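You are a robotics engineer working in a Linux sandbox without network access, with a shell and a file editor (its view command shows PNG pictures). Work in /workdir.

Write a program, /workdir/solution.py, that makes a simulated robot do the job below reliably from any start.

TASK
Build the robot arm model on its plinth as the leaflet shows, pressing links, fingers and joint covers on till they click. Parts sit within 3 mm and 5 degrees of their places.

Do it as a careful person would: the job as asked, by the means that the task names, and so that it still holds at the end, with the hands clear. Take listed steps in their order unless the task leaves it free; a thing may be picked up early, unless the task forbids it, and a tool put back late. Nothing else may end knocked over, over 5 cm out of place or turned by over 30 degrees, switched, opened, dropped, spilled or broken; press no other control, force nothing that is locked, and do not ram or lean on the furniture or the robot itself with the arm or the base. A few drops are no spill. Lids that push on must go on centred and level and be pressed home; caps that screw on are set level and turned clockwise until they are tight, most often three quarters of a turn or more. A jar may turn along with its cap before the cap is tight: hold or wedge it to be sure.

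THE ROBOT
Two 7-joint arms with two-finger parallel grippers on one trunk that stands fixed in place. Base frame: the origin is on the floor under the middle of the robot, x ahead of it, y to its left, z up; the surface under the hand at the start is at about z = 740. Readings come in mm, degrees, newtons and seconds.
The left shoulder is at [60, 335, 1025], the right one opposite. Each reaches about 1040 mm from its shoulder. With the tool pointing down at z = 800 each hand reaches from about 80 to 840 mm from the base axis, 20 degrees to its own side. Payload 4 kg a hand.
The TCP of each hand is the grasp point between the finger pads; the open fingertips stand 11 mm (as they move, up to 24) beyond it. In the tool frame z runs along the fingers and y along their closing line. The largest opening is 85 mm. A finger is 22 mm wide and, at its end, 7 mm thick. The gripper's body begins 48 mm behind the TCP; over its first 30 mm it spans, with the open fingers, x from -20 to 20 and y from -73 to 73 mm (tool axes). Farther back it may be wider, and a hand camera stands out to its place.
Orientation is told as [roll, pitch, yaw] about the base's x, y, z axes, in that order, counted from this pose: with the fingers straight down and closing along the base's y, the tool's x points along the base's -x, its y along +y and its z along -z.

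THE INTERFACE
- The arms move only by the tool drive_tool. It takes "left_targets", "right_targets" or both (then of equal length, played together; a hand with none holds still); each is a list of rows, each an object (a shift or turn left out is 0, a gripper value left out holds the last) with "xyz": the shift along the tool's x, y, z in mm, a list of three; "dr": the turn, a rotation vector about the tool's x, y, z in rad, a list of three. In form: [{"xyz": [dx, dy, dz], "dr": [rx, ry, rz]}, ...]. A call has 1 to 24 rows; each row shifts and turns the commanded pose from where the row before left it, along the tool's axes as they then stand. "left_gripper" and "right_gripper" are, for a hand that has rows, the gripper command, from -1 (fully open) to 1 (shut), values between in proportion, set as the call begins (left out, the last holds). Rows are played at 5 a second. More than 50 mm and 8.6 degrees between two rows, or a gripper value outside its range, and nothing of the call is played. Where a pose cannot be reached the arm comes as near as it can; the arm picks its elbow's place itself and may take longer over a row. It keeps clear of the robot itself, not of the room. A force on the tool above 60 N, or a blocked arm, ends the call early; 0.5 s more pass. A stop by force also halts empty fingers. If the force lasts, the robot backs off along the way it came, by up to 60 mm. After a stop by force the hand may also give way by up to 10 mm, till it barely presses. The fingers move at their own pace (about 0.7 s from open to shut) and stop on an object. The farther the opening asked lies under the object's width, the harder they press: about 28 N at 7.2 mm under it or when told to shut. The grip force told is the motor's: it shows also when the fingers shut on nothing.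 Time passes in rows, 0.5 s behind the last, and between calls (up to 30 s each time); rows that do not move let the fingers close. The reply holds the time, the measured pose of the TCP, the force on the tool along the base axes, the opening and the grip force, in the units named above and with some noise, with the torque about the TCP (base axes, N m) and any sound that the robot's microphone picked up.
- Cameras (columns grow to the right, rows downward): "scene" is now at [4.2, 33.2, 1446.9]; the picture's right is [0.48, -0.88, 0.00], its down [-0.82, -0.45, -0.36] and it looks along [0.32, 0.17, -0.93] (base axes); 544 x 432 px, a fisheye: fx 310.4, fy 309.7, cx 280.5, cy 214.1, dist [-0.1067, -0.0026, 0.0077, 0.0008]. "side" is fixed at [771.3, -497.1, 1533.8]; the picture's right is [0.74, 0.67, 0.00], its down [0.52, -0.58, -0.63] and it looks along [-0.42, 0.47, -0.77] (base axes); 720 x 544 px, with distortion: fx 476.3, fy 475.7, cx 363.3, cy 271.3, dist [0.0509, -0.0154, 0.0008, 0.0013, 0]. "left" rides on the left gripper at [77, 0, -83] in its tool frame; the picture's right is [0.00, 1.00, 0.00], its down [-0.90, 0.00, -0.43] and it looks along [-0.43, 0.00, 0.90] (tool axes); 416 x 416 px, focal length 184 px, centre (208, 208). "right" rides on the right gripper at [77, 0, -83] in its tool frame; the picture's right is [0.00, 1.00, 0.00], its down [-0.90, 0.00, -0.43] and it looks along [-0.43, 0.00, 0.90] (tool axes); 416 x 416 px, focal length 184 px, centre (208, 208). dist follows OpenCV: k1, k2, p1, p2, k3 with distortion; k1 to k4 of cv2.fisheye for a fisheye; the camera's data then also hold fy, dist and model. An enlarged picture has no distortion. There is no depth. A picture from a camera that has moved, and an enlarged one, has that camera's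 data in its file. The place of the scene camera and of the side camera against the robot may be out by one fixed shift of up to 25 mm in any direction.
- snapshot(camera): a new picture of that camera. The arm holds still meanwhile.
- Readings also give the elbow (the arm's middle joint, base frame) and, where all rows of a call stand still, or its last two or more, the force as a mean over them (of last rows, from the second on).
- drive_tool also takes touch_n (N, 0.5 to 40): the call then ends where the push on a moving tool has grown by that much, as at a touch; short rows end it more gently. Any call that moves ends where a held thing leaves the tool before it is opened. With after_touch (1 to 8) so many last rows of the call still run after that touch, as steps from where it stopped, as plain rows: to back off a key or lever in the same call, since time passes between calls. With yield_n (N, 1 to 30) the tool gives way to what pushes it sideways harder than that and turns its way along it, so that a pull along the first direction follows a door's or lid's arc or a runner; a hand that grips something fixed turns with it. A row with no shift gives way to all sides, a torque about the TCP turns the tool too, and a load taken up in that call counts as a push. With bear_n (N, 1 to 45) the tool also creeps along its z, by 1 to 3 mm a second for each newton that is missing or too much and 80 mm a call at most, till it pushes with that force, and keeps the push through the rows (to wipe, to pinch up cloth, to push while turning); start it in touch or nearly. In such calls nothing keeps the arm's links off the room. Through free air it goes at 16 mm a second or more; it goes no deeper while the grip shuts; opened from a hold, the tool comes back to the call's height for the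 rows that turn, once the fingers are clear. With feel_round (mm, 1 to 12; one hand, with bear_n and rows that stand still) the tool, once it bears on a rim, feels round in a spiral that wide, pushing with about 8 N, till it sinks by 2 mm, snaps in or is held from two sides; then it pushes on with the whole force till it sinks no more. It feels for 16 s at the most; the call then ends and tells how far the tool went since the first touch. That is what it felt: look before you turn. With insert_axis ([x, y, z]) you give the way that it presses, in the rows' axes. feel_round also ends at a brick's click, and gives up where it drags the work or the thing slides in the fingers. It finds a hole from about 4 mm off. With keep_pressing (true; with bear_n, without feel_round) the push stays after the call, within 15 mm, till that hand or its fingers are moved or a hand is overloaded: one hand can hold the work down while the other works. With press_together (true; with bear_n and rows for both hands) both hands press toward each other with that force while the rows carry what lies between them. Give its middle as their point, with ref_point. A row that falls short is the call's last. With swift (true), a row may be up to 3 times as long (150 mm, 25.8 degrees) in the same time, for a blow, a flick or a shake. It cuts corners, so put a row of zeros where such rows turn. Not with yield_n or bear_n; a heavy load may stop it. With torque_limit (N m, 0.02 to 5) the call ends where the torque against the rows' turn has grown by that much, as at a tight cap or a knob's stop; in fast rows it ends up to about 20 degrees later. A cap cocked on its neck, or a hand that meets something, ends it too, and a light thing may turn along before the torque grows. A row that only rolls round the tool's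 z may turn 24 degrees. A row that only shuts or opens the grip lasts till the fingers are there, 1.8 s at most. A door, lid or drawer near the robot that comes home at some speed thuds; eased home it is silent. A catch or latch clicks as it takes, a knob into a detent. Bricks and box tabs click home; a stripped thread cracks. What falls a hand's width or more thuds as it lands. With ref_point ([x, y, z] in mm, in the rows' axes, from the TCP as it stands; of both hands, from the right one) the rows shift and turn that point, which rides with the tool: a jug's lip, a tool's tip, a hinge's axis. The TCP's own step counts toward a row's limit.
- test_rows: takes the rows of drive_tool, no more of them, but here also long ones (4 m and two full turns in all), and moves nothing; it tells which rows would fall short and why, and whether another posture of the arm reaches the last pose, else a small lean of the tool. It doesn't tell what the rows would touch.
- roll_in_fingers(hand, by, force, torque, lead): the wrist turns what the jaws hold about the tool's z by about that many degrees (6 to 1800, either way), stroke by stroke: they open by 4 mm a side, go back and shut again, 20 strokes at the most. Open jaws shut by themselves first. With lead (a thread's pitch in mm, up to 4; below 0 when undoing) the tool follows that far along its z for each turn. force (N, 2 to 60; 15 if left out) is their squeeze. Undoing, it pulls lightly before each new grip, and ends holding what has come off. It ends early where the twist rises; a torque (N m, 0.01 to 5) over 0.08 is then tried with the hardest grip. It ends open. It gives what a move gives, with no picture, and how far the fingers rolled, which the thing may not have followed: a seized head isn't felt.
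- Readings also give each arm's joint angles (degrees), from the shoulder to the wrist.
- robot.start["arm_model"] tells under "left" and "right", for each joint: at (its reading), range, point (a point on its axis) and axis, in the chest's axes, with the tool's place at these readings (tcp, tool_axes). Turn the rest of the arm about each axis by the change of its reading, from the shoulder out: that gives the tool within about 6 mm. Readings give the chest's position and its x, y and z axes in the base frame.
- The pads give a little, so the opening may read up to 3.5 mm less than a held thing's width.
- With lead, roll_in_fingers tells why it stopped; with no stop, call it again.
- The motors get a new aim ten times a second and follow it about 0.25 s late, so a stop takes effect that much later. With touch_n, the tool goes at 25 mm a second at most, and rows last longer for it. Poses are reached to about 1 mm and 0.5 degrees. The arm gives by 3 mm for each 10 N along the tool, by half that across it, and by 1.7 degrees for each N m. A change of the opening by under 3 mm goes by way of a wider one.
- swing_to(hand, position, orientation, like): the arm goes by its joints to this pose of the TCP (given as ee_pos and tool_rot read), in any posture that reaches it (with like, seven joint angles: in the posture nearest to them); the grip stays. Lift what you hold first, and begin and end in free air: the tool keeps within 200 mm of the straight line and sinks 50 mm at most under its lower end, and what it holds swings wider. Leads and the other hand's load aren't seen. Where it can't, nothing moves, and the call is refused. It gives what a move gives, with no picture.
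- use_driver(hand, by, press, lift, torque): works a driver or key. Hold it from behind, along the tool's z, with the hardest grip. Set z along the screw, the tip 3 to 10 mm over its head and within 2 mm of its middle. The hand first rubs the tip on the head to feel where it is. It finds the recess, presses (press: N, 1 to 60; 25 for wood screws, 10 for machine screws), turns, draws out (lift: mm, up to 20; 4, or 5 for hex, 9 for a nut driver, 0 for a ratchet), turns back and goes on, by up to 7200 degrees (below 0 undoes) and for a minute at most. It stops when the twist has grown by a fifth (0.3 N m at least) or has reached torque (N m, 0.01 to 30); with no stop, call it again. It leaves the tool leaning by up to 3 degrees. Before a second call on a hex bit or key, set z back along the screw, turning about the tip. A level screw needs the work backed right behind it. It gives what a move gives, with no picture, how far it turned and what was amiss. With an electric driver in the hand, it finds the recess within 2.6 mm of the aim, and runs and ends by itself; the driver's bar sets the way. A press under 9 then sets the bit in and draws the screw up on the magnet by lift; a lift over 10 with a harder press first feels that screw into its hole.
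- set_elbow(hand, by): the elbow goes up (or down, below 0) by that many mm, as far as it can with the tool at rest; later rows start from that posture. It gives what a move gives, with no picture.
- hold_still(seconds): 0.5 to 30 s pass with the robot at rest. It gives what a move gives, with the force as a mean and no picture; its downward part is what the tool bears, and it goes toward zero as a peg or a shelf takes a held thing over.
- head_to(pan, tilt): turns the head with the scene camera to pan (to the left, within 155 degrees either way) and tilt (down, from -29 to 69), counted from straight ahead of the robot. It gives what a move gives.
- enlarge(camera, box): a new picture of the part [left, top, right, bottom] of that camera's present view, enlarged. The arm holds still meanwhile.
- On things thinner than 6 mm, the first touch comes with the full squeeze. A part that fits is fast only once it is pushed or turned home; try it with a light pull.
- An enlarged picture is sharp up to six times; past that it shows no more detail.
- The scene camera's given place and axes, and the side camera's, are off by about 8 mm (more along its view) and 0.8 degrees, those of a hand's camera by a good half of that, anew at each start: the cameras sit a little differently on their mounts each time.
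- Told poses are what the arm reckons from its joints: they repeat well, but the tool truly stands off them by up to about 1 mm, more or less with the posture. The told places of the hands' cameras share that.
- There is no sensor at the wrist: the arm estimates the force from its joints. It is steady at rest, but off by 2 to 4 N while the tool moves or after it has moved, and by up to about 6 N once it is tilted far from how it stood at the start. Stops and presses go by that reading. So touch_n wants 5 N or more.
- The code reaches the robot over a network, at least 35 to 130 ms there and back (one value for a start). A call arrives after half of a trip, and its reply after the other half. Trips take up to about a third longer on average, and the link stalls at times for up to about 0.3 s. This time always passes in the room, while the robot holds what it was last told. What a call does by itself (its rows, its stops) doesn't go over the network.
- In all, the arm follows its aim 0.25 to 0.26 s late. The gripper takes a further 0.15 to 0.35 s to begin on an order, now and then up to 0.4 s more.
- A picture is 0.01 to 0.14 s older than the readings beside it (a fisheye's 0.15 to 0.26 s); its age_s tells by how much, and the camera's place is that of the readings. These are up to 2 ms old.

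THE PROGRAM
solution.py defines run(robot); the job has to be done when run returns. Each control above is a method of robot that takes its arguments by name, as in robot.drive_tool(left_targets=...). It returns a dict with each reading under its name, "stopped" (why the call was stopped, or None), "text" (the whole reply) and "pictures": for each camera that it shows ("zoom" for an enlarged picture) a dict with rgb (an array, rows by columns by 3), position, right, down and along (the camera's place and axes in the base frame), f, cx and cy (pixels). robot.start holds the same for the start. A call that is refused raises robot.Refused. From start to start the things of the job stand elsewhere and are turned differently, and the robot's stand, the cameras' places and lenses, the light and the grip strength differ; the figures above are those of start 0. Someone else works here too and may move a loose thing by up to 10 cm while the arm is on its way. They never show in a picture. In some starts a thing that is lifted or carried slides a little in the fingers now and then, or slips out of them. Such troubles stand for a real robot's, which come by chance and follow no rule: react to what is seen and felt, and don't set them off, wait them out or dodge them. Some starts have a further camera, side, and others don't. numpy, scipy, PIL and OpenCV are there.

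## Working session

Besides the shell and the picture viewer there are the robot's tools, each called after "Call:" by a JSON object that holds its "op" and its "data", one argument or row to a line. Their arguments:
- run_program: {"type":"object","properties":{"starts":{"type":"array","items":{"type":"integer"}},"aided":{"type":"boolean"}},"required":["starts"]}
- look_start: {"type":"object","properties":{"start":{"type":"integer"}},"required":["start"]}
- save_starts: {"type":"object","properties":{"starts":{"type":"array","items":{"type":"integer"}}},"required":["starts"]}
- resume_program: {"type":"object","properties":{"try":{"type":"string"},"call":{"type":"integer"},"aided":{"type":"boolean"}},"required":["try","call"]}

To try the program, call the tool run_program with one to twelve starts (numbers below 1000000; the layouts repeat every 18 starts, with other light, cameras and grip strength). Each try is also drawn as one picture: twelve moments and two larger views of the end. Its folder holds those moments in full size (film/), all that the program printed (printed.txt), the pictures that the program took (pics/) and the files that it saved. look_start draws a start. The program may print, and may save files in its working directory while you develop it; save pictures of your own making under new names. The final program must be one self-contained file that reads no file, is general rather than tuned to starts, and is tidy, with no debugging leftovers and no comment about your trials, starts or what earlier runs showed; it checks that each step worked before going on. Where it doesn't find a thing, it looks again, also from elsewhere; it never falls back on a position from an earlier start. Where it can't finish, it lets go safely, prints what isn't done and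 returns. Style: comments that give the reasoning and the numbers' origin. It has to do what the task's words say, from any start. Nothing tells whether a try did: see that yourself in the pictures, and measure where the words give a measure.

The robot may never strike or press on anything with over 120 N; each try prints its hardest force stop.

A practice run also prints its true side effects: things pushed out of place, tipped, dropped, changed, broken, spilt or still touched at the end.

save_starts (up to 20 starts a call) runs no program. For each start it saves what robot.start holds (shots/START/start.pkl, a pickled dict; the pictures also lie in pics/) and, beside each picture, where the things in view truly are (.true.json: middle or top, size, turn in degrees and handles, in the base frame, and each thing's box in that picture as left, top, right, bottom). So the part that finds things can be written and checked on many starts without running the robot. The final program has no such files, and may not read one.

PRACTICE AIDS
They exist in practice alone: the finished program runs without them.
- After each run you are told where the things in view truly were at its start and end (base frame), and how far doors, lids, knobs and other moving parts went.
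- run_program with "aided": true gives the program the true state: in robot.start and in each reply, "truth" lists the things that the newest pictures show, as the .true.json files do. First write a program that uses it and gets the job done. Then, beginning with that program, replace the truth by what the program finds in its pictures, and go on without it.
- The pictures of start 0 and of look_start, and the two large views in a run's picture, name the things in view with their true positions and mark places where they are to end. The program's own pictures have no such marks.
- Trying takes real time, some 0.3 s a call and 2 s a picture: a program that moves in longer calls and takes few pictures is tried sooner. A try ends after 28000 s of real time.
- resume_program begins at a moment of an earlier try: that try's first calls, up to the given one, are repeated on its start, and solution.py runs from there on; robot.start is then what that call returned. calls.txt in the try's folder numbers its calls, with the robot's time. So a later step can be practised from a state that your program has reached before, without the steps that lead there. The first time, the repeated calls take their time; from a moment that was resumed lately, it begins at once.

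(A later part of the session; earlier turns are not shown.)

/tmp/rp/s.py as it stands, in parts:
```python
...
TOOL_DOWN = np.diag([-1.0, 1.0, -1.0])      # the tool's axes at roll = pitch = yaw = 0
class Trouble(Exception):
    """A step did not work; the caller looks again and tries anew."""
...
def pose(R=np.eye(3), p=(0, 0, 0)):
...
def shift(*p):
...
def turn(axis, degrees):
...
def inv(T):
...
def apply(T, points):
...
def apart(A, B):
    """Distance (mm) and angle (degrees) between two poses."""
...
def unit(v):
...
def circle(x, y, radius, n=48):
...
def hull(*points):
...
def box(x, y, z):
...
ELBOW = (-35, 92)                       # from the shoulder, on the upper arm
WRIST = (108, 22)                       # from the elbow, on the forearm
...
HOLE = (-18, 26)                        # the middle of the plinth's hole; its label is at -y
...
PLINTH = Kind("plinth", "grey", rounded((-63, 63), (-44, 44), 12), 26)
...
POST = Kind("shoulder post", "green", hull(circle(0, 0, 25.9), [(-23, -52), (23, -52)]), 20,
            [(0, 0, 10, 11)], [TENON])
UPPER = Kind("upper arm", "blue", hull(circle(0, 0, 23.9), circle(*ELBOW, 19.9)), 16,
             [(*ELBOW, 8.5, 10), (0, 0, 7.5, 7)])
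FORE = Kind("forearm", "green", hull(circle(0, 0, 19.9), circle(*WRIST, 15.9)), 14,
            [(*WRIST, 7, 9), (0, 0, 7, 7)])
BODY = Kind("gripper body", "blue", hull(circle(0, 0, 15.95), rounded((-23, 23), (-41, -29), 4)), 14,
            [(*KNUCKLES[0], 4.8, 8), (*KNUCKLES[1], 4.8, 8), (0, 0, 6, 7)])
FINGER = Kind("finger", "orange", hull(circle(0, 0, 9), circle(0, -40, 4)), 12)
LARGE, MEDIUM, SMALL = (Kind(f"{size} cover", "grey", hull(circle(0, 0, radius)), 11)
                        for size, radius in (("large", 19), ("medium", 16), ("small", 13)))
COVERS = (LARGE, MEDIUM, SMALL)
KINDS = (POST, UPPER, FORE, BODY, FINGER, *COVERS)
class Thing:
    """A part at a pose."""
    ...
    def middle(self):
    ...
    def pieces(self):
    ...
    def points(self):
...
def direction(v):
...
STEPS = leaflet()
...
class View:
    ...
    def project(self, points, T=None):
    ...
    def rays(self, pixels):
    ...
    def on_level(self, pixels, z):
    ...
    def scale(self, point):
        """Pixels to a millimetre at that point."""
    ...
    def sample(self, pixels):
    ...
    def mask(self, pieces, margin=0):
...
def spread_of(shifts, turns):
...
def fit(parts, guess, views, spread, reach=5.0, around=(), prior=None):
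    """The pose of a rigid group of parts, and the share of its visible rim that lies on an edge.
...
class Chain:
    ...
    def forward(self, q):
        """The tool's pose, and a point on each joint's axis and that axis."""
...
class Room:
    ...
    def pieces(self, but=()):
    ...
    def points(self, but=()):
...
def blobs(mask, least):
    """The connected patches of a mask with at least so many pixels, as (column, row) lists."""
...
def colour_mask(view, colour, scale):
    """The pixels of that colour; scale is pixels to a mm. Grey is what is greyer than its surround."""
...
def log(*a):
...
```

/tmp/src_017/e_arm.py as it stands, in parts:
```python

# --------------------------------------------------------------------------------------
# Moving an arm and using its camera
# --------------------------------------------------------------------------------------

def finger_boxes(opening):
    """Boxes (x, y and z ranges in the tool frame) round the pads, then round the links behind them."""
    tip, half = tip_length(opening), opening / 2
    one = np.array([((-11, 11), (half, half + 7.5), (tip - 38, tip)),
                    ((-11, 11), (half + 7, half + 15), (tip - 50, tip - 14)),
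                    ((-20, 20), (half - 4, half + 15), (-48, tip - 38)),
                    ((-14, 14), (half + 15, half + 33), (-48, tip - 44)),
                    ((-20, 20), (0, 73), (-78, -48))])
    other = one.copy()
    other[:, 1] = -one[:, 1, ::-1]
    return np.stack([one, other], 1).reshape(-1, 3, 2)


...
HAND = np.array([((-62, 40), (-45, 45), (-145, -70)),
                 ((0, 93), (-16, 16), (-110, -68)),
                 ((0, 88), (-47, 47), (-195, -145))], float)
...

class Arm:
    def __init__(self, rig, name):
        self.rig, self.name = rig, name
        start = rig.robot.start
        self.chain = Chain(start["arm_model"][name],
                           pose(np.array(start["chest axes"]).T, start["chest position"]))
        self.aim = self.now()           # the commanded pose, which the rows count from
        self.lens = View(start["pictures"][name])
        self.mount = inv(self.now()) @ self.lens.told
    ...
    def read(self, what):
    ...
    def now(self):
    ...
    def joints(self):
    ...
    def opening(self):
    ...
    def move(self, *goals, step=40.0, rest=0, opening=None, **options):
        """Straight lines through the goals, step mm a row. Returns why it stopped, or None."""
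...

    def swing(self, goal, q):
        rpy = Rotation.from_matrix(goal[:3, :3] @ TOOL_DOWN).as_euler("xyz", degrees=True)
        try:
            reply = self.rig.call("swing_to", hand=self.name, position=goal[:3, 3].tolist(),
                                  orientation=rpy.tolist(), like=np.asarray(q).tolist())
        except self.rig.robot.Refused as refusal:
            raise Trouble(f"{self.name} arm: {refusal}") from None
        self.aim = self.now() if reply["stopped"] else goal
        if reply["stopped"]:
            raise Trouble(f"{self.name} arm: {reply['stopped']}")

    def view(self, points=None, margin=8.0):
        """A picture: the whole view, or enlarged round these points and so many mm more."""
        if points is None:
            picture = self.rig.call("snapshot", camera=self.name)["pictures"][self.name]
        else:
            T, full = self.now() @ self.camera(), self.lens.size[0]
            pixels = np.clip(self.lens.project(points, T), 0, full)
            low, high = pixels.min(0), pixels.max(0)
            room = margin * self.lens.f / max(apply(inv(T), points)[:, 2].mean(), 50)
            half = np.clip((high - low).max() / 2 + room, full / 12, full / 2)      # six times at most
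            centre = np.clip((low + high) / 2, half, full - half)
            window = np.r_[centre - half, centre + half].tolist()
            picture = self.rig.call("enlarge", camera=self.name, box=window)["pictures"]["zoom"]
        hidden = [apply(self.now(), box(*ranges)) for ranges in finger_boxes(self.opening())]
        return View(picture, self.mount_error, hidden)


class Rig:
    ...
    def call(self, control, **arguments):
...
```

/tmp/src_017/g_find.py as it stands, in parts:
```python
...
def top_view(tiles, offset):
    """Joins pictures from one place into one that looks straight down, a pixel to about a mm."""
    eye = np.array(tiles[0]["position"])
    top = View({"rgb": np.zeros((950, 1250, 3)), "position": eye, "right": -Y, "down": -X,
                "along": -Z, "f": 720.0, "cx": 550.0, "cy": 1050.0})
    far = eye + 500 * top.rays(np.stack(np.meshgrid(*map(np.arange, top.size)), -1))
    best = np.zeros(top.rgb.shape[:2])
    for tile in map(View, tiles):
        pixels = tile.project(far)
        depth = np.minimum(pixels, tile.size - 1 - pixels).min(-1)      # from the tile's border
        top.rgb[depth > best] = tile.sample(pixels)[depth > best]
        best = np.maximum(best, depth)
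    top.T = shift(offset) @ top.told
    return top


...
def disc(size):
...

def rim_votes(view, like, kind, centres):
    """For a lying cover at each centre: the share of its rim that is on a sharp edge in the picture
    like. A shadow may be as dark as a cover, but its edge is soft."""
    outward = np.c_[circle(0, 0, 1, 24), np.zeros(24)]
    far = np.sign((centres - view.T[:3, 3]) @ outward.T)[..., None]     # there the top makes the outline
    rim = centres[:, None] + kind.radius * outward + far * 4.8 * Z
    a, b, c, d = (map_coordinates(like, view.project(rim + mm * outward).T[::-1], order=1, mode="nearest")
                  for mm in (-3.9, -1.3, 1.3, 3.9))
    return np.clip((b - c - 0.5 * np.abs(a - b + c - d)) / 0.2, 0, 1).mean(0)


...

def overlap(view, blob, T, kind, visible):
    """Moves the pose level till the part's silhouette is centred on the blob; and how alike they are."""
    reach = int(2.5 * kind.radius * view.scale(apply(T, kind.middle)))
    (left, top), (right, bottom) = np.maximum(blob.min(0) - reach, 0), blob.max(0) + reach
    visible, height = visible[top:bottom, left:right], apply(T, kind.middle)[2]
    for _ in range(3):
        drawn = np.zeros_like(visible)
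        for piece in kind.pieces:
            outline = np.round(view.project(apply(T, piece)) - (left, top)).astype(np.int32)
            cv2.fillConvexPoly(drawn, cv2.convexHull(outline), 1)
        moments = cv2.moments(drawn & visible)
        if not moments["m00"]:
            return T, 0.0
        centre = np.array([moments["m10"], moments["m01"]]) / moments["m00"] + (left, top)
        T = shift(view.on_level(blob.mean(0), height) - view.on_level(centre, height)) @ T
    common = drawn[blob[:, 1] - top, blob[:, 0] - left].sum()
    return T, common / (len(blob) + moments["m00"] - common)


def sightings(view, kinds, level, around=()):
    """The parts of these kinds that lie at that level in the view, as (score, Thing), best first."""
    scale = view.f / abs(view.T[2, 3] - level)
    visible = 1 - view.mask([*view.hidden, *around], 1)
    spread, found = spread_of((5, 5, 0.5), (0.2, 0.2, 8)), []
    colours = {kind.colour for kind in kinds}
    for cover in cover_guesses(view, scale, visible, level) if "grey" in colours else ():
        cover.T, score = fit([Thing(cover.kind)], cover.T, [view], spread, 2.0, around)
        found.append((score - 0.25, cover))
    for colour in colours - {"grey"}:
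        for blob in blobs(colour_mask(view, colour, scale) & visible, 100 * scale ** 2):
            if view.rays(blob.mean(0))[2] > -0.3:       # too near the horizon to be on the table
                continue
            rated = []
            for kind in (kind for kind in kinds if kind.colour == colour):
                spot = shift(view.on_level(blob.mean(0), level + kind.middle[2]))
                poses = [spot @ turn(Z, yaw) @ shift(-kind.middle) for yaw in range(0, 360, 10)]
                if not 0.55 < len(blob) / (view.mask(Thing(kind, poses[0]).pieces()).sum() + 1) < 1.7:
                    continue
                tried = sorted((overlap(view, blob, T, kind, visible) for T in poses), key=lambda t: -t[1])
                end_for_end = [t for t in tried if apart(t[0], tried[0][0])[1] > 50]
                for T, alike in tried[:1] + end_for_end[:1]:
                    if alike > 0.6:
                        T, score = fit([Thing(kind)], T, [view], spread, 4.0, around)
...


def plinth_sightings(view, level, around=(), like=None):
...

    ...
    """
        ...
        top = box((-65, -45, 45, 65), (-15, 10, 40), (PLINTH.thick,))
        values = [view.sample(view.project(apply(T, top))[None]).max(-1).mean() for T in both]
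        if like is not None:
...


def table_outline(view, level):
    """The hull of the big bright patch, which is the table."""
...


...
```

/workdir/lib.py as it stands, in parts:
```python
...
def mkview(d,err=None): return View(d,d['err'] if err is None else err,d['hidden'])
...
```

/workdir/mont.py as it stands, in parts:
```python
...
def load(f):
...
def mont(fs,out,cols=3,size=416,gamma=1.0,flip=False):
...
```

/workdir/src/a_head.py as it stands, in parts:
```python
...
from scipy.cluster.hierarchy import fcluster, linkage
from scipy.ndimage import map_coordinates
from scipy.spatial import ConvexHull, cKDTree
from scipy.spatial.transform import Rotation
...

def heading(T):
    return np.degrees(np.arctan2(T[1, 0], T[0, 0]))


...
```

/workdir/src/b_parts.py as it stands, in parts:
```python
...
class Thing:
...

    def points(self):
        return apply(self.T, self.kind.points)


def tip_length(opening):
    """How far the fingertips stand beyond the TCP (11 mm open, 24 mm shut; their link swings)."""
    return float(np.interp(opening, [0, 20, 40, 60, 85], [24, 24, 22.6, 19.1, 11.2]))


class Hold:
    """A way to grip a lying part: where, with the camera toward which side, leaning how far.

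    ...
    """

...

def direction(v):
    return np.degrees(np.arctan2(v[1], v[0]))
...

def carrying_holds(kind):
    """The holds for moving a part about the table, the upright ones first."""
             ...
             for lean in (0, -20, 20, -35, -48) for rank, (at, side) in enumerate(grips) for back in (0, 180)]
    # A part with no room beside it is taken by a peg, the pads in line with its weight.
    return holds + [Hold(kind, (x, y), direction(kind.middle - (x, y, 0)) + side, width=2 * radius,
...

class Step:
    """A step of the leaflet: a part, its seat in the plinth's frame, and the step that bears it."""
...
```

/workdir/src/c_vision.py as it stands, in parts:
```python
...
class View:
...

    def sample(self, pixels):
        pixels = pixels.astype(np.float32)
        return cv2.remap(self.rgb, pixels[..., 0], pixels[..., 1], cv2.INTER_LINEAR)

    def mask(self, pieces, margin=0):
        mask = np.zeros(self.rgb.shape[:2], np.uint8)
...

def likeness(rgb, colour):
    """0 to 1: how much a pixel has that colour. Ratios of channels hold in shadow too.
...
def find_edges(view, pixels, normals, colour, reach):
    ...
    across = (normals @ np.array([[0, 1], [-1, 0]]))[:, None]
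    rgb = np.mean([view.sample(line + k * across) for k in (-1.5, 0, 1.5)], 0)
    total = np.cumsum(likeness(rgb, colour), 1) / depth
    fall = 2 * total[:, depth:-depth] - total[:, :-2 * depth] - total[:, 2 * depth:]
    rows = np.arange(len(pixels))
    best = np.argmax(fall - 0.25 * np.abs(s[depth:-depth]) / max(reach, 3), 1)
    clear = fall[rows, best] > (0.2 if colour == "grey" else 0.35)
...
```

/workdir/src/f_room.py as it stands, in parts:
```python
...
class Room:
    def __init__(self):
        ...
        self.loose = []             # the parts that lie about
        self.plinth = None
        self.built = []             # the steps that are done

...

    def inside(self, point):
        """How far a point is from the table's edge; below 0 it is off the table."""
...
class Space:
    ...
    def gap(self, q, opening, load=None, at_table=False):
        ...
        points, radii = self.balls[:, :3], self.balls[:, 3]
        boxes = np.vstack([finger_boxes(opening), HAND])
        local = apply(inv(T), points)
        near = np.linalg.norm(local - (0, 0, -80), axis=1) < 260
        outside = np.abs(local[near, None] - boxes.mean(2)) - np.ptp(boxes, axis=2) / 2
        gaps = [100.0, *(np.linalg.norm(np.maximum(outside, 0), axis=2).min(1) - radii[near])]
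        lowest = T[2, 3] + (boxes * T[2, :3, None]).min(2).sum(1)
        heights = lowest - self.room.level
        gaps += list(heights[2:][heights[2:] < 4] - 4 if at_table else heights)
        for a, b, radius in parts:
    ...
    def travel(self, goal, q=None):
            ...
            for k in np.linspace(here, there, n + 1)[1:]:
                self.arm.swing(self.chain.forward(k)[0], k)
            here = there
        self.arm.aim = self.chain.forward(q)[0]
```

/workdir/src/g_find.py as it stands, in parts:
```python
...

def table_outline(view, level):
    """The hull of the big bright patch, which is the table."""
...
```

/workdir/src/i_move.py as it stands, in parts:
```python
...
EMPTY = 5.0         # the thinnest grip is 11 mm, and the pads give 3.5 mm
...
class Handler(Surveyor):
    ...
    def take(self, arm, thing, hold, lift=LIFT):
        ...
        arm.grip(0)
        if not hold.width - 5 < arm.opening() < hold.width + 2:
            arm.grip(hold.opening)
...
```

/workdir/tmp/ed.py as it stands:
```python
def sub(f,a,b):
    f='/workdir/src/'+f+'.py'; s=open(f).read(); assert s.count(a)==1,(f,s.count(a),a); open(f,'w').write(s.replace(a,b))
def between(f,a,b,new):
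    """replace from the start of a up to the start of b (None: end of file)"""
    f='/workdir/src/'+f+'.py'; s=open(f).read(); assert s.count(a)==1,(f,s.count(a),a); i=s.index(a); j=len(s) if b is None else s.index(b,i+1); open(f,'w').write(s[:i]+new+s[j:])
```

```bash
cd /workdir && for s in 2 8; do tail -7 runs/019_start$s/log.txt | cut -c1-190; done; grep -v '^   #' runs/019_start6/log.txt | tail -22 | cut -c1-250; python3 - <<'E'
import pickle
for s in (2,8):
    f=open('runs/019_start%d/rec.pkl'%s,'rb')
    while True:
        try: c,a,x=pickle.load(f)
        except EOFError: break
        if isinstance(x,str): print({k:[round(u) for u in v] if isinstance(v,list) else v for k,v in a.items()})
E
```

```text
   #116 233.3 drive l 4  [533.9, 92.9, 812.0] [0.0, 35.0, 110.0] F [-0.9, 0.7, -1.3] w 39.6 30.3 q [-25, 57, -56, 110, 55, 17, 12]  
   #117 237.8 swing l 0  [533.1, 88.1, 843.7] [29.9, 11.9, 152.8] F [-0.3, -0.1, 0.1] w 39.6 30.5 q [-20, 56, -53, 93, 14, 42, 6]  
   #118 239.8 swing l 0  [530.5, 83.2, 875.1] [44.3, -23.5, 176.5] F [-0.6, 0.4, -1.3] w 39.6 30.5 q [-20, 63, -50, 77, -5, 65, -17]  
   #119 241.6 swing l 0  [529.1, 78.4, 906.3] [57.2, -61.0, -173.5] F [-1.2, 0.4, -1.2] w 39.6 30.2 q [-24, 73, -48, 74, -25, 73, -35]  
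   REFUSED swing_to it found no way there; nothing moved
TROUBLE left arm: it found no way there; nothing moved
   #120 243.4 drive l 5  [547.7, 123.3, 919.1] [57.1, -61.0, -173.4] F [-0.1, 0.5, -2.3] w 39.6 31.3 q [-27, 73, -47, 68, -24, 81, -36]  
   #120 218.2 drive l 4  [579.1, 255.2, 812.2] [0.1, 34.9, 130.0] F [0.2, -0.7, -0.9] w 33.1 43.7 q [-44, 56, -56, 112, 59, 15, 6]  
   #121 222.6 swing l 0  [586.3, 273.0, 844.6] [27.3, 10.7, 176.3] F [-0.9, -1.3, -1.1] w 33.1 43.4 q [-40, 54, -53, 94, 18, 41, -2]  
   #122 224.7 swing l 0  [595.5, 291.4, 877.2] [39.0, -25.0, -156.6] F [-1.2, -0.4, -0.3] w 33.1 43.4 q [-41, 62, -50, 74, -2, 66, -24]  
   #123 226.5 swing l 0  [603.0, 309.7, 910.1] [47.9, -62.4, -142.0] F [-1.3, -1.5, -0.2] w 33.1 43.8 q [-47, 73, -48, 67, -22, 79, -42]  
   REFUSED swing_to it found no way there; nothing moved
TROUBLE left arm: it found no way there; nothing moved
   #124 228.2 drive l 5  [603.4, 356.6, 925.6] [47.8, -62.3, -141.9] F [-1.1, -1.3, 0.0] w 33.1 43.6 q [-48, 73, -46, 60, -21, 86, -43]  
SURVEY [('finger', 375.0, -296.0), ('gripper body', 256.0, -68.0), ('finger', 366.0, -161.0), ('shoulder post', 269.0, 80.0), ('upper arm', 319.0, 288.0), ('forearm', 509.0, 279.0), ('large cover', 508.0, -112.0), ('medium cover', 602.0, -112.0), ('s
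CAL right 8 [ 2.57  0.74 -0.83] [-0.23 -0.11  0.16] level 739.89 miss [0.11 0.24] own [0.44 0.48 0.44 0.53 0.46 0.36] TRUTH d [-0.5  1.6 -0.1] yaw 30.0 tilt 0 29.8
CAL left 8 [ 4.45 -5.06 -7.29] [ 0.1  -0.27  0.14] level 739.22 miss [0.11 0.23] own [0.33 0.36 0.27 0.27 0.34 0.26] TRUTH d [-0.  -0.7 -0.8] yaw 30.0 tilt 0 29.6
SURVEY [('upper arm', 340.0, 302.0), ('gripper body', 276.0, -55.0), ('finger', 396.0, -285.0), ('shoulder post', 289.0, 93.0), ('finger', 387.0, -149.0), ('forearm', 531.0, 293.0), ('large cover', 529.0, -100.0), ('medium cover', 624.0, -99.0), ('sm
BEARINGS [19.67 12.79  2.21] 739.2239827161571
LOOK forearm 22 [532.87 293.9  746.22] 86.1 moved 2.0 TRUTH d [ 0.9 -1.1 -1.3] yaw 86.0 tilt 0
DROP forearm side [545.   300.   746.22] {'name': 'forearm link', 'centre': [494.0, 274.0, 752.0], 'size': [144.0, 58.0, 23.0], 'yaw': -108.0, 'tilt': 0, 'foot_top_z': [740.0, 763.0]}
NODROP upper arm down
LOOK shoulder post 22 [288.42  93.05 749.22] -128.3 moved 1.3 TRUTH d [ 0.4 -0.9 -0.3] yaw -128.0 tilt 0
TROUBLE the fingers missed the shoulder post
NODROP gripper body down
NODROP finger down
NODROP finger down
NODROP large cover down
LOOK medium cover 22 [623.96 -97.87 744.72] 11.8 moved 1.5 TRUTH d [ 1.   2.1 -1.3] yaw -135.0 tilt 0
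DROP medium cover plinth [523.2   95.93 739.03] {'name': 'medium joint cover', 'centre': [522.0, 95.0, 772.0], 'size': [32.0, 32.0, 11.0], 'yaw': 110.0, 'tilt': 0, 'foot_top_z': [766.0, 777.0]}
NODROP small cover down
{'hand': 'left', 'position': [527, 74, 937], 'orientation': [-174, -78, 75], 'like': [-30, 82, -45, 86, -51, 73, -38]}
{'hand': 'left', 'position': [611, 327, 942], 'orientation': [-174, -79, 96], 'like': [-53, 83, -45, 75, -46, 80, -47]}
```

```bash
cd /workdir && grep -A6 "LOOK shoulder post" runs/019_start6/log.txt | cut -c1-190; python3 - <<'E'
from lib import *
ims=[]
for f in sorted(glob.glob('runs/019_start6/ex*.pkl')):
    d=pickle.load(open(f,'rb')); ims+=[v['rgb'][...,::-1] for v in d['views']]
mont(ims,'tmp/m.png',4,380,0.7)
E
```

```text
LOOK shoulder post 22 [288.42  93.05 749.22] -128.3 moved 1.3 TRUTH d [ 0.4 -0.9 -0.3] yaw -128.0 tilt 0
   #144 287.1 drive l 4  [305.9, 78.9, 808.4] [0.1, 0.0, 51.7] F [-0.2, 0.6, -0.5] w 30.4 0.1 q [18, 35, -38, 122, 38, 36, 45]  
   #145 288.3 drive l 3  [307.0, 78.6, 807.7] [0.1, 0.0, 51.7] F [-0.3, 0.2, -0.1] w 30.4 0.0 q [18, 35, -38, 122, 38, 36, 46]  
   #146 289.4 drive l 3  [307.3, 78.8, 808.8] [0.1, 0.0, 51.7] F [-0.4, -0.2, -0.1] w 30.4 0.0 q [18, 35, -38, 122, 38, 36, 46]  
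   #147 290.6 drive l 3  [306.2, 78.8, 807.5] [0.1, 0.0, 51.7] F [0.2, -0.4, -0.3] w 30.4 0.0 q [18, 35, -38, 122, 38, 36, 45]  
   #148 291.7 drive l 3  [306.2, 78.7, 808.8] [-0.6, 0.0, 51.7] F [-0.4, -0.3, 0.1] w 30.4 0.1 q [18, 35, -38, 122, 38, 34, 45]  
   #149 293.4 drive l 2 {'touch_n': 9} [306.4, 79.0, 783.9] [0.2, 0.0, 51.7] F [0.4, 0.0, 0.9] w 30.4 0.0 q [21, 38, -34, 123, 41, 32, 42]  
```

View /workdir/tmp/m.png

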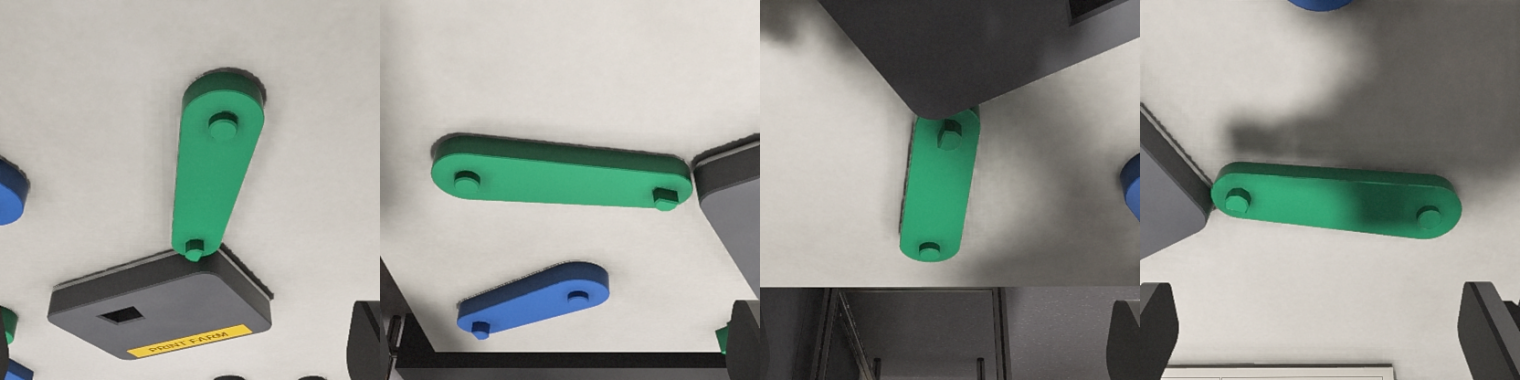

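```bash
cd /workdir && grep -A8 "LOOK shoulder post" runs/019_start6/log.txt | tail -2| cut -c1-190; cat > tmp/e1.py <<'E'
from ed import *
# ---------- parts: things know how they lie; general pinches
sub('b_parts','''    def points(self):
        return apply(self.T, self.kind.points)

''','''    def points(self):
        return apply(self.T, self.kind.points)

    def tilt(self):
        """0 degrees when its face is up, 90 on its edge, 180 face down."""
        return slant(self.T[:3, 2])

''')
sub('a_head','''def heading(T):''','''def slant(v):
    """A unit vector's angle from straight up, in degrees."""
    return np.degrees(np.arccos(np.clip(v[2], -1, 1)))


def heading(T):''')
between('b_parts','class Hold:','def direction','''def across(kind, at, side):
    """A frame in the middle between two pads that close on the part's sides, and their distance."""
    frame = shift(*at, 0) @ turn(Z, side)
    x, y, _ = apply(inv(frame), kind.points).T
    y = y[np.abs(x) <= 11]          # a pad is 22 mm wide
    return frame @ shift(0, (y.max() + y.min()) / 2, 0), np.ptp(y)


class Grip:
    """The tool's pose G in a part's frame, the part's width there, and the opening to come with."""

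    def __init__(self, G, width, play=16.0, rank=0):
        self.G, self.width, self.opening = G, width, min(width + play, 85)
        self.rank = rank        # the lower, the safer


class Hold(Grip):
    """A grip on a part that lies face up: where, with the camera toward which side, leaning how far.

    The lean is about the closing line, toward the camera, so the pads stay flat on the part's
    sides. The fingertips end lift mm over the part's back: they touch neither the table nor,
    later, the part that it is pressed on.
    """

    def __init__(self, kind, at, side, lean=0, width=None, lift=2.0, **rest):
        frame, width = (shift(*at, 0) @ turn(Z, side), width) if width else across(kind, at, side)
        self.side, self.lean = side, lean
        low_corner = 11 * np.sin(np.radians(abs(lean)))
        super().__init__(frame @ shift(-lean / 6, 0, lift + low_corner) @ turn(Y, lean) @ turn(X, 180)
                         @ shift(0, 0, -tip_length(width - 2)), width, **rest)


''')
between('b_parts','def carrying_holds','    # A part with no room','''# For carrying, it is held near its middle where there is room.
CARRY = {POST: [((0, -8), 90)],
         UPPER: [(np.multiply(ELBOW, share), direction(ELBOW)) for share in (0.45, 0.1, 0.9)],
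         FORE: [(np.multiply(WRIST, share), direction(WRIST)) for share in (0.45, 0.1, 0.9)],
         BODY: [((0, -14.5), 0), ((0, -35), 90)],
         FINGER: [((0, -8), 90), ((0, -17), 0), ((0, -8), 60), ((0, -8), 120)],
         **{kind: [((0, 0), side) for side in range(0, 180, 30)] for kind in COVERS}}


def carrying_holds(kind):
    """The holds for moving a part about the table, the upright ones first."""
    if kind is PLINTH:      # too wide for the jaws, but the wall between its hole and its back is not
        return [Hold(kind, (HOLE[0], 46), side, lean, width=20, lift=12, play=6)
                for lean in (0, -12) for side in (0, 180)]
    holds = [Hold(kind, at, side + back, lean, rank=rank * (kind not in COVERS))
             for lean in (0, -20, 20, -35, -48) for rank, (at, side) in enumerate(CARRY[kind]) for back in (0, 180)]
''')
sub('b_parts','''class Step:''','''def pinches(thing):
    """Grips on a part however it lies: on its sides or on face and back, from wherever is open."""
    kind, floor, found = thing.kind, thing.corners()[:, 2].min(), []
    lines = [(frame @ shift(0, 0, kind.thick / 2), width)
             for frame, width in (across(kind, *grip) for grip in CARRY[kind])]
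    lines.append((shift(kind.middle) @ turn(X, 90), kind.thick))
    for rank, (frame, width) in enumerate(lines):
        tip = tip_length(width - 2)
        for angle, back in itertools.product(range(0, 360, 9), (0, 180)):
            T = thing.T @ frame @ turn(Y, angle) @ turn(Z, back)
            if slant(-T[:3, 2]) > STEEPEST or slant(T[:3, 1] * np.sign(T[2, 1])) < 55:
                continue
            depth = 9
            if rank == len(lines) - 1:      # face and back: only 17 mm in from the edge, to let it lean far
                x, _, z = apply(inv(T), thing.points()).T
                depth = min(depth, 17 + z[np.abs(x) < 6].min())
            T = T @ shift(0, 0, depth - tip)
            up = unit(Z - T[:3, 1] * T[2, 1])       # along the pads
            rise = max(floor + 3 - undersides(T, width + 16)[:2].min(), 0) / up[2]
            grip = Grip(inv(thing.T) @ shift(up * rise) @ T, width, rank=rank * (kind not in COVERS))
            if rise < 12.5 and from_hand(apply(inv(grip.G), kind.points), grip.opening).min() > 3:
                found.append(grip)
    return found


def tipped(kind, grip, degrees):
    """The pose of a face-up part after it is tipped up by so much, toward an upright hand."""
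    toward = unit(-grip.G[:3, 2] * (1, 1, 0) + 1e-6 * X)
    far_edge = shift(toward * (kind.corners @ toward).min())
    T = far_edge @ turn(np.cross(toward, Z), degrees) @ inv(far_edge)
    return shift(0, 0, -apply(T, kind.corners)[:, 2].min()) @ T


class Step:''')
# ---------- the hand's shape moves up to the kit
s=open('/workdir/src/e_arm.py').read()
i,j=s.index('def finger_boxes'),s.index('class Arm:')
shape=s[i:j]; open('/workdir/src/e_arm.py','w').write(s[:i]+s[j:])
shape=shape.replace('''upper arm


''','''upper arm
STEEPEST = 60                       # degrees from upright; beyond that the hand meets the table


def from_hand(points, opening):
    """How far each point (tool frame) is from the hand."""
    boxes = np.vstack([finger_boxes(opening), HAND])
    outside = np.abs(points[:, None] - boxes.mean(2)) - np.ptp(boxes, axis=2) / 2
    return np.linalg.norm(np.maximum(outside, 0), axis=2).min(1)


def undersides(T, opening):
    """The height of the lowest corner of each of the hand's boxes, the two pads first."""
    return T[2, 3] + (np.vstack([finger_boxes(opening), HAND]) * T[2, :3, None]).min(2).sum(1)


''')
sub('b_parts','def across(',shape+'def across(')
sub('b_parts','def tip_length(','''# --------------------------------------------------------------------------------------
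# The hand, and ways to hold the parts
# --------------------------------------------------------------------------------------

def tip_length(''')
between('f_room','        boxes = np.vstack([finger_boxes(opening), HAND])','        gaps += list(heights','''        local = apply(inv(T), points)
        near = np.linalg.norm(local - (0, 0, -80), axis=1) < 260
        gaps = [100.0, *(from_hand(local[near], opening) - radii[near])]
        heights = undersides(T, opening) - self.room.level
''')
# ---------- finding fallen parts
sub('g_find','def table_outline','''ORIENTATIONS = Rotation.random(6000, random_state=0).as_matrix()       # some 13 degrees apart


def tangent_planes(view, blob, hidden):
    """Planes (outward normal, offset) through the eye that touch the blob where nothing hides it."""
    outline, planes = hull(blob).astype(int), []
    for outward in circle(0, 0, 1, 20):
        x, y = outline[np.argmax(outline @ outward)]
        if not hidden[y, x]:
            a, b = view.rays((x, y) + 0.5 * outward + np.outer((0, 1), (-outward[1], outward[0])))
            normal = unit(np.cross(b, a))
            planes.append(np.r_[normal, normal @ view.T[:3, 3]])
    return planes


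def poses_between(kind, planes):
    """A few unlike poses in which the part touches all these planes, the best first.

    Once the part's turn is given, each plane sets one linear condition on its place.
    """
    normals, offsets = planes[:, :3], planes[:, 3]
    corners, solver = kind.corners[::3].T.astype(np.float32), np.linalg.pinv(normals)

    def placed(R):
        left = offsets - np.array([((n @ R).astype(np.float32) @ corners).max(-1) for n in normals]).T
        places = left @ solver.T
        return places, np.abs(left - places @ normals.T).mean(1)

    R = ORIENTATIONS[np.argsort(placed(ORIENTATIONS)[1])[:60]]
    nudges = np.vstack([np.zeros(3), np.eye(3), -np.eye(3), box(*[(-0.6, 0.6)] * 3)])
    for degrees in (8, 8, 4, 4, 2, 2, 1):
        tried = R[:, None] @ Rotation.from_rotvec(np.radians(degrees) * nudges).as_matrix()
        R = tried[np.arange(len(R)), placed(tried.reshape(-1, 3, 3))[1].reshape(len(R), -1).argmin(1)]
    places, misses = placed(R)
    poses = []
    for k in np.argsort(misses):
        T = pose(R[k], places[k])
        if misses[k] < min(misses.min() + 0.8, 4) and all(apart(T, other)[1] > 20 for other in poses):
            poses.append(T)
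    return poses[:6]


def table_outline''')
sub('i_move','if not hold.width - 5 < arm.opening() < hold.width + 2:','if not max(hold.width - 8, EMPTY) < arm.opening() < hold.width + 3:')
sub('f_room','''                self.arm.swing(self.chain.forward(k)[0], k)
''','''                self.arm.swing(k)
''')
between('e_arm','    def swing(self','    def view(self','''    def swing(self, q):
        """Goes to these joint angles; by rows along the same way if the robot will not swing."""
        goal = self.chain.forward(q)[0]
        rpy = Rotation.from_matrix(goal[:3, :3] @ TOOL_DOWN).as_euler("xyz", degrees=True)
        try:
            stop = self.rig.call("swing_to", hand=self.name, position=goal[:3, 3].tolist(),
                                 orientation=rpy.tolist(), like=np.asarray(q).tolist())["stopped"]
            self.aim = self.now() if stop else goal
        except self.rig.robot.Refused:
            stop = self.move(*(self.chain.forward(k)[0] for k in np.linspace(self.joints(), q, 9)[1:]))
        if stop:
            raise Trouble(f"{self.name} arm: {stop}")

''')
E
cd tmp && python3 e1.py && cd .. && cat > tmp/t.py <<'E'
from lib import *
KN={k.name:k for k in (PLINTH,*KINDS)}
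d=pickle.load(open('runs/019_start6/ex0.pkl','rb')); kind=KN[d['kind']]; views=[mkview(v) for v in d['views']]
things=[Thing(KN[n],T) for n,T in d['things']]
around=[p for t in things if t.kind is not PLINTH for p in t.pieces()]
planes=[]; t0=time.time()
for v in views:
    hidden=v.mask([*v.hidden,*around],3); 
    m=colour_mask(v,kind.colour,v.scale(d['spot']))&(1-v.mask([*v.hidden,*around],1))
    blob=max(blobs(m,10),key=len); planes+=tangent_planes(v,blob,hidden)
ps=poses_between(kind,np.array(planes)); print(time.time()-t0,len(planes))
for T in ps:
    T2,s=fit([Thing(kind)],T,views,spread_of(4,5),3.0,around); t=Thing(kind,T2); print(round(s,2),round(t.tilt()),t.middle(),t.corners()[:,2].min(),apart(T,T2))
print(time.time()-t0,d['truth'])
for k in KINDS:
  for R in (turn(X,180),turn(X,90),turn(Y,90)):
    T=shift(500,0,740-apply(R,k.corners)[:,2].min())@R; t0=time.time(); ps=pinches(Thing(k,T))
    best={}
    for g in ps:
        a=slant(-g.G[:3,2])
        if undersides(T@g.G,g.opening)[2:].min()<745: continue
        for be in (0,30,45,60,75,90):
            P=tipped(k,g,be)@g.G; u=undersides(P,g.opening)
            if slant(-P[:3,2])<=STEEPEST and u[:2].min()>-4 and u[2:].min()>0: best[be]=best.get(be,0)+1
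    print(k.name,round(Thing(k,T).tilt()),len(ps),sorted(best.items()),round(time.time()-t0,1))
E
python3 tmp/t.py
```

```text
   #150 294.6 drive l 1 {'left_gripper': 1.0} [306.4, 78.9, 784.2] [0.2, 0.0, 51.7] F [0.4, 0.0, 2.1] w 14.8 23.6 q [21, 38, -34, 123, 41, 32, 42]  
   #151 295.7 drive l 1 {'left_gripper': 0.29} [306.4, 79.0, 784.2] [0.2, 0.0, 51.7] F [0.3, -0.2, 0.7] w 29.9 0.0 q [21, 38, -34, 123, 41, 32, 42]  
0.23443174362182617 80
0.68 180 [497.99 273.26 745.72] 729.7641296394285 (np.float64(1.233556464696647), np.float64(2.6947792685299654))
0.67 0 [494.9  273.63 745.7 ] 738.6101009924555 (np.float64(1.3975300543823344), np.float64(1.4299812335737305))
0.68 180 [497.98 273.26 745.72] 729.78151747729 (np.float64(2.051283289118006), np.float64(19.263526988337706))
0.7 0 [494.89 273.63 745.72] 738.60488303471 (np.float64(3.0908053239568707), np.float64(21.019717278516815))
0.38 147 [498.03 272.82 744.68] 726.3229216608953 (np.float64(4.780366260177529), np.float64(5.077279989850706))
0.45 38 [495.97 273.07 743.01] 725.725960750299 (np.float64(2.5581027185107907), np.float64(7.164006626855678))
0.8348789215087891 {'name': 'forearm link', 'centre': [494.0, 274.0, 752.0], 'size': [144.0, 58.0, 23.0], 'yaw': -108.0, 'tilt': 0, 'foot_top_z': [740.0, 763.0]}
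shoulder post 180 26 [(75, 2), (90, 10)] 0.0
shoulder post 90 26 [(0, 5), (30, 12), (45, 16), (60, 20), (75, 22), (90, 26)] 0.0
shoulder post 90 16 [(45, 16), (60, 16), (75, 16), (90, 16)] 0.0
upper arm 180 67 [(75, 3), (90, 22)] 0.1
upper arm 90 55 [(0, 7), (30, 17), (45, 35), (60, 39), (75, 43), (90, 53)] 0.1
upper arm 90 22 [(45, 22), (60, 22), (75, 22), (90, 22)] 0.0
forearm 180 70 [(75, 3), (90, 24)] 0.1
forearm 90 26 [(45, 26), (60, 26), (75, 26), (90, 26)] 0.0
forearm 90 55 [(30, 17), (45, 37), (60, 41), (75, 43), (90, 53)] 0.1
gripper body 180 52 [(75, 3), (90, 15)] 0.1
gripper body 90 26 [(0, 1), (30, 9), (45, 13), (60, 16), (75, 19), (90, 22)] 0.0
gripper body 90 26 [(0, 3), (30, 10), (45, 14), (60, 18), (75, 22), (90, 24)] 0.0
finger 180 104 [(75, 3), (90, 31)] 0.1
finger 90 104 [(30, 36), (45, 70), (60, 82), (75, 90), (90, 102)] 0.1
finger 90 52 [(30, 9), (45, 29), (60, 36), (75, 44), (90, 46)] 0.0
large cover 180 156 [(75, 2), (90, 48)] 0.1
large cover 90 80 [(30, 20), (45, 56), (60, 68), (75, 72), (90, 76)] 0.1
large cover 90 80 [(30, 20), (45, 56), (60, 68), (75, 73), (90, 76)] 0.1
medium cover 180 156 [(75, 2), (90, 48)] 0.1
medium cover 90 64 [(30, 12), (45, 48), (60, 54), (75, 56), (90, 60)] 0.1
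medium cover 90 64 [(30, 12), (45, 48), (60, 54), (75, 57), (90, 60)] 0.1
small cover 180 156 [(90, 48)] 0.1
small cover 90 56 [(30, 10), (45, 18), (60, 46), (75, 48), (90, 52)] 0.1
small cover 90 56 [(30, 10), (45, 18), (60, 46), (75, 49), (90, 52)] 0.1
```

```bash
cd /workdir && cat > tmp/e1.py <<'E'
from ed import *
sub('b_parts','range(0, 360, 9), (0, 180)','range(0, 360, 6), (0, 180)')
sub('a_head','from scipy.ndimage import map_coordinates\n','')
# ---------- covers in any pose
between('g_find','def rim_votes','def overlap','''def rim_votes(view, like, kind, R, centres):
    """For a cover turned by R at each centre: the share of its outline that is on a sharp edge in
    the picture like. A shadow may be as dark as a cover, but its edge is soft."""
    outward, axis = circle(0, 0, 1, 24) @ R[:, :2].T, R[:, 2]
    sight = centres - view.T[:3, 3]
    end = -np.sign((sight @ axis)[:, None] * (sight @ outward.T))[..., None] * axis      # face or back
    rim = centres[:, None] + kind.radius * outward + 4.8 * end
    pixels = view.project(rim)
    mm = view.project(rim + outward + 0.6 * end) - pixels
    a, b, c, d = (sample(like, pixels + k * mm) for k in (-3.6, -1.2, 1.2, 3.6))
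    return np.clip((np.maximum(b - c, 0.6 * (c - b)) - 0.5 * np.abs(a - b + c - d)) / 0.2, 0, 1).mean(1)


def cover_guesses(views, kinds, spots, turns, least, apart_mm):
    """The covers, turned in one of these ways over one of these spots, that most of a rim votes for."""
    if not len(spots) or not kinds:
        return
    likes = [likeness(cv2.GaussianBlur(view.rgb, (0, 0), max(0.6, 0.3 * view.scale(spots[0]))), "grey")
             for view in views]
    covers = [Thing(kind, shift(-apply(R, kind.middle) * (1, 1, 0) - apply(R, kind.corners)[:, 2].min() * Z) @ R)
              for kind in kinds for R in turns]
    votes = np.array([np.mean([rim_votes(view, like, cover.kind, cover.T[:3, :3], spots + cover.middle())
                               for view, like in zip(views, likes)], 0) for cover in covers])
    while votes.max() > least:
        which, k = np.unravel_index(np.argmax(votes), votes.shape)
        votes[:, np.linalg.norm(spots - spots[k], axis=1) < apart_mm] = 0
        yield Thing(covers[which].kind, shift(spots[k]) @ covers[which].T)


def dark_spots(view, level, visible):
    """Points of the table, 1.3 mm apart, over which something dark is seen."""
    scale = view.f / abs(view.T[2, 3] - level)
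    core = cv2.erode(colour_mask(view, "grey", scale) & visible, np.ones((int(7 * scale) | 1,) * 2))
    step = max(1, int(1.3 * scale))
    pixels = np.argwhere(core[::step, ::step])[:, ::-1] * step
    return view.on_level(pixels[view.rays(pixels)[:, 2] < -0.3], level + SMALL.middle[2]) - SMALL.middle


''')
sub('g_find','''    for cover in cover_guesses(view, scale, visible, level) if "grey" in colours else ():
        cover.T, score = fit([Thing(cover.kind)], cover.T, [view], spread, 2.0, around)
        found.append((score - 0.25, cover))
''','''    if "grey" in colours:
        for cover in cover_guesses([view], COVERS, dark_spots(view, level, visible), [np.eye(4)], 0.55, 24):
            cover.T, score = fit([Thing(cover.kind)], cover.T, [view], spread, 2.0, around)
            found.append((score - 0.25, cover))
''')
sub('c_vision','''    def sample(self, pixels):
        pixels = pixels.astype(np.float32)
        return cv2.remap(self.rgb, pixels[..., 0], pixels[..., 1], cv2.INTER_LINEAR)

''','')
sub('c_vision','''def likeness(''','''def sample(picture, pixels):
    """The picture's values at rows of pixels, in batches that OpenCV takes."""
    return np.concatenate([cv2.remap(picture, rows, None, cv2.INTER_LINEAR, borderMode=cv2.BORDER_REPLICATE)
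                           for rows in np.array_split(pixels.astype(np.float32), len(pixels) // 30000 + 1)])


def likeness(''')
sub('c_vision','view.sample(line + k * across)','sample(view.rgb, line + k * across)')
sub('c_vision','''    rows = np.arange(len(pixels))
''','''    if colour == "grey":        # on the plinth, a cover may be the lighter one
        fall = np.maximum(fall, -0.6 * fall)
    rows = np.arange(len(pixels))
''')
sub('g_find','tile.sample(pixels)','sample(tile.rgb, pixels)')
sub('g_find','view.sample(view.project(apply(T, top))[None])','sample(view.rgb, view.project(apply(T, top))[None])')
sub('g_find','''ORIENTATIONS = Rot''','''def table_outline_MARK():
    pass


ORIENTATIONS = Rot''')
s=open('/workdir/src/g_find.py').read()
i,j=s.index('def table_outline_MARK'),s.index('def table_outline(')
blk=s[i:j].split('pass\n\n\n',1)[1]; open('/workdir/src/g_find.py','w').write(s[:i]+s[j:])
open('/workdir/src/g_gfallen.py','w').write('''

# --------------------------------------------------------------------------------------
# Finding a part that fell: it may lie, lean or stand in any way
# --------------------------------------------------------------------------------------

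'''+blk+'''def stray_spots(view, colour, room):
    """Where the view shows a patch of that colour, of a part's size, that nothing known explains."""
    scale = view.f / abs(view.T[2, 3] - room.level)
    known = room.tall + room.pieces(but=[room.plinth] * (colour != "grey"))
    visible = 1 - view.mask([*view.hidden, *known], int(5 * scale) + 1)
    mask = colour_mask(view, colour, scale) & visible
    if colour == "grey":        # of what is dark, only what has sharp edges
        like = likeness(view.rgb, colour)
        edges = np.abs(cv2.GaussianBlur(like, (0, 0), max(0.7, 0.4 * scale))
                       - cv2.GaussianBlur(like, (0, 0), max(2.1, 1.2 * scale))) > 0.1
        mask &= cv2.morphologyEx(edges.astype(np.uint8), cv2.MORPH_CLOSE, disc(22 * scale))
        mask = cv2.morphologyEx(mask, cv2.MORPH_OPEN, disc(6 * scale))
    for blob in blobs(mask, 50 * scale ** 2):
        if view.rays(blob.mean(0))[2] < -0.3:
            spot = view.on_level(blob.mean(0), room.level + 10)
            if len(blob) < 8500 * view.scale(spot) ** 2 and room.inside(spot) > 0 and spot[0] < 1050:
                yield spot


def fallen_guesses(views, kinds, spot, room, around):
    """Rough poses for a part of one of these kinds, which are of one colour, near the spot."""
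    if kinds[0] in COVERS:
        spots = spot + box(*[np.arange(-39, 40, 1.5)] * 2, (0,))
        spots[:, 2] = room.floor(spots)
        turns = [turn(Z, yaw) @ turn(X, tilt) for tilt, yaws in
                 ((0, [0]), (30, range(0, 360, 45)), (60, range(0, 360, 30)), (90, range(0, 180, 12)))
                 for yaw in yaws]
        return list(itertools.islice(cover_guesses(views, kinds, spots, turns, 0.25, 5), 8))
    planes = []
    for view in views:
        known = [*view.hidden, *around]
        mask = colour_mask(view, kinds[0].colour, view.scale(spot)) & (1 - view.mask(known, 3))
        hidden = view.mask(known, 6)
        hidden[:2], hidden[-2:], hidden[:, :2], hidden[:, -2:] = 1, 1, 1, 1
        found = list(blobs(mask, 30 * view.scale(spot) ** 2))
        if found:
            away = [np.linalg.norm(blob - view.project(spot), axis=1).min() for blob in found]
            planes += tangent_planes(view, found[np.argmin(away)], hidden)
    if len(planes) < 16:
        return []
    return [Thing(kind, T) for kind in kinds for T in poses_between(kind, np.array(planes))]


def turned_over(thing):
    """The part with face and back changed over: every plate is its own mirror image."""
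    kind = thing.kind
    axis = unit(kind.middle * (1, 1, 0)) if kind not in COVERS else X
    return Thing(kind, thing.T @ shift(0, 0, kind.thick) @ turn(axis, 180))


def socket_seen(views, thing):
    """From 1, if the views show a socket where the part's back is and none on its face, to -1."""
    return 0.0


def identify(views, kinds, spot, room):
    """The part that these views show near the spot, or None."""
    around = room.tall + room.pieces(but=[room.plinth])
    for view in views if room.plinth and room.floor(spot) == room.level else ():
        if (view.T[:2, 3] - spot[:2]) @ (room.plinth.T[:2, 3] - spot[:2]) > 0:      # it stands between
            view.hidden += room.plinth.pieces()
    rated = []
    for guess in fallen_guesses(views, kinds, spot, room, around):
        guess.T, score = fit([Thing(guess.kind)], guess.T, views, spread_of(4, 6), 3.0, around)
        for thing in (guess, turned_over(guess)):
            # It rests on the table or on the plinth, and no peg of it is sunk in them.
            low = thing.corners()[:, 2].min() - room.level
            unsupported = min(abs(low), abs(low - PLINTH.thick), 6)
            rated.append((score - unsupported / 40 + 0.1 * socket_seen(views, thing), thing))
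    log('IDENT', [(round(float(s), 2), t.kind.name[:5], round(t.tilt())) for s, t in sorted(rated, key=lambda p: -p[0])[:5]])  #DEV
    score, thing = max(rated, key=lambda pair: pair[0], default=(0, None))
    return thing if score > 0.4 else None
''')
sub('f_room','''    def inside(self, point):''','''    def missing(self):
        """The kinds of the parts that are neither built in nor known to lie somewhere."""
        kinds = [step.kind for step in STEPS if step not in self.built]
        for thing in self.loose:
            kinds.remove(thing.kind)
        return kinds

    def lies_flat(self, thing):
        return thing.tilt() < 5 and abs(thing.T[2, 3] - self.level) < 4

    def floor(self, points):
        """The height of the plinth's top or else the table's at these points."""
        if self.plinth is None:
            return self.level
        over = np.all(np.abs(apply(inv(self.plinth.T), points)[..., :2]) < (75, 56), axis=-1)
        return self.level + PLINTH.thick * over

    def inside(self, point):''')
sub('f_room','''        self.plinth = None
''','''        self.lost_at = None         # where a part was last had or seen before it went missing
        self.plinth = None
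''')
E
cd tmp && python3 e1.py && cd .. && grep -n "def survey" -B12 -A22 src/h_look.py | head -5
```

```text
45-                views.append(arm.view())
46-            points.append(stereo_points(views))
47-            self.park(arm)
48-        self.room.tall = tall_things(np.vstack(points), self.room.level)
49-
```

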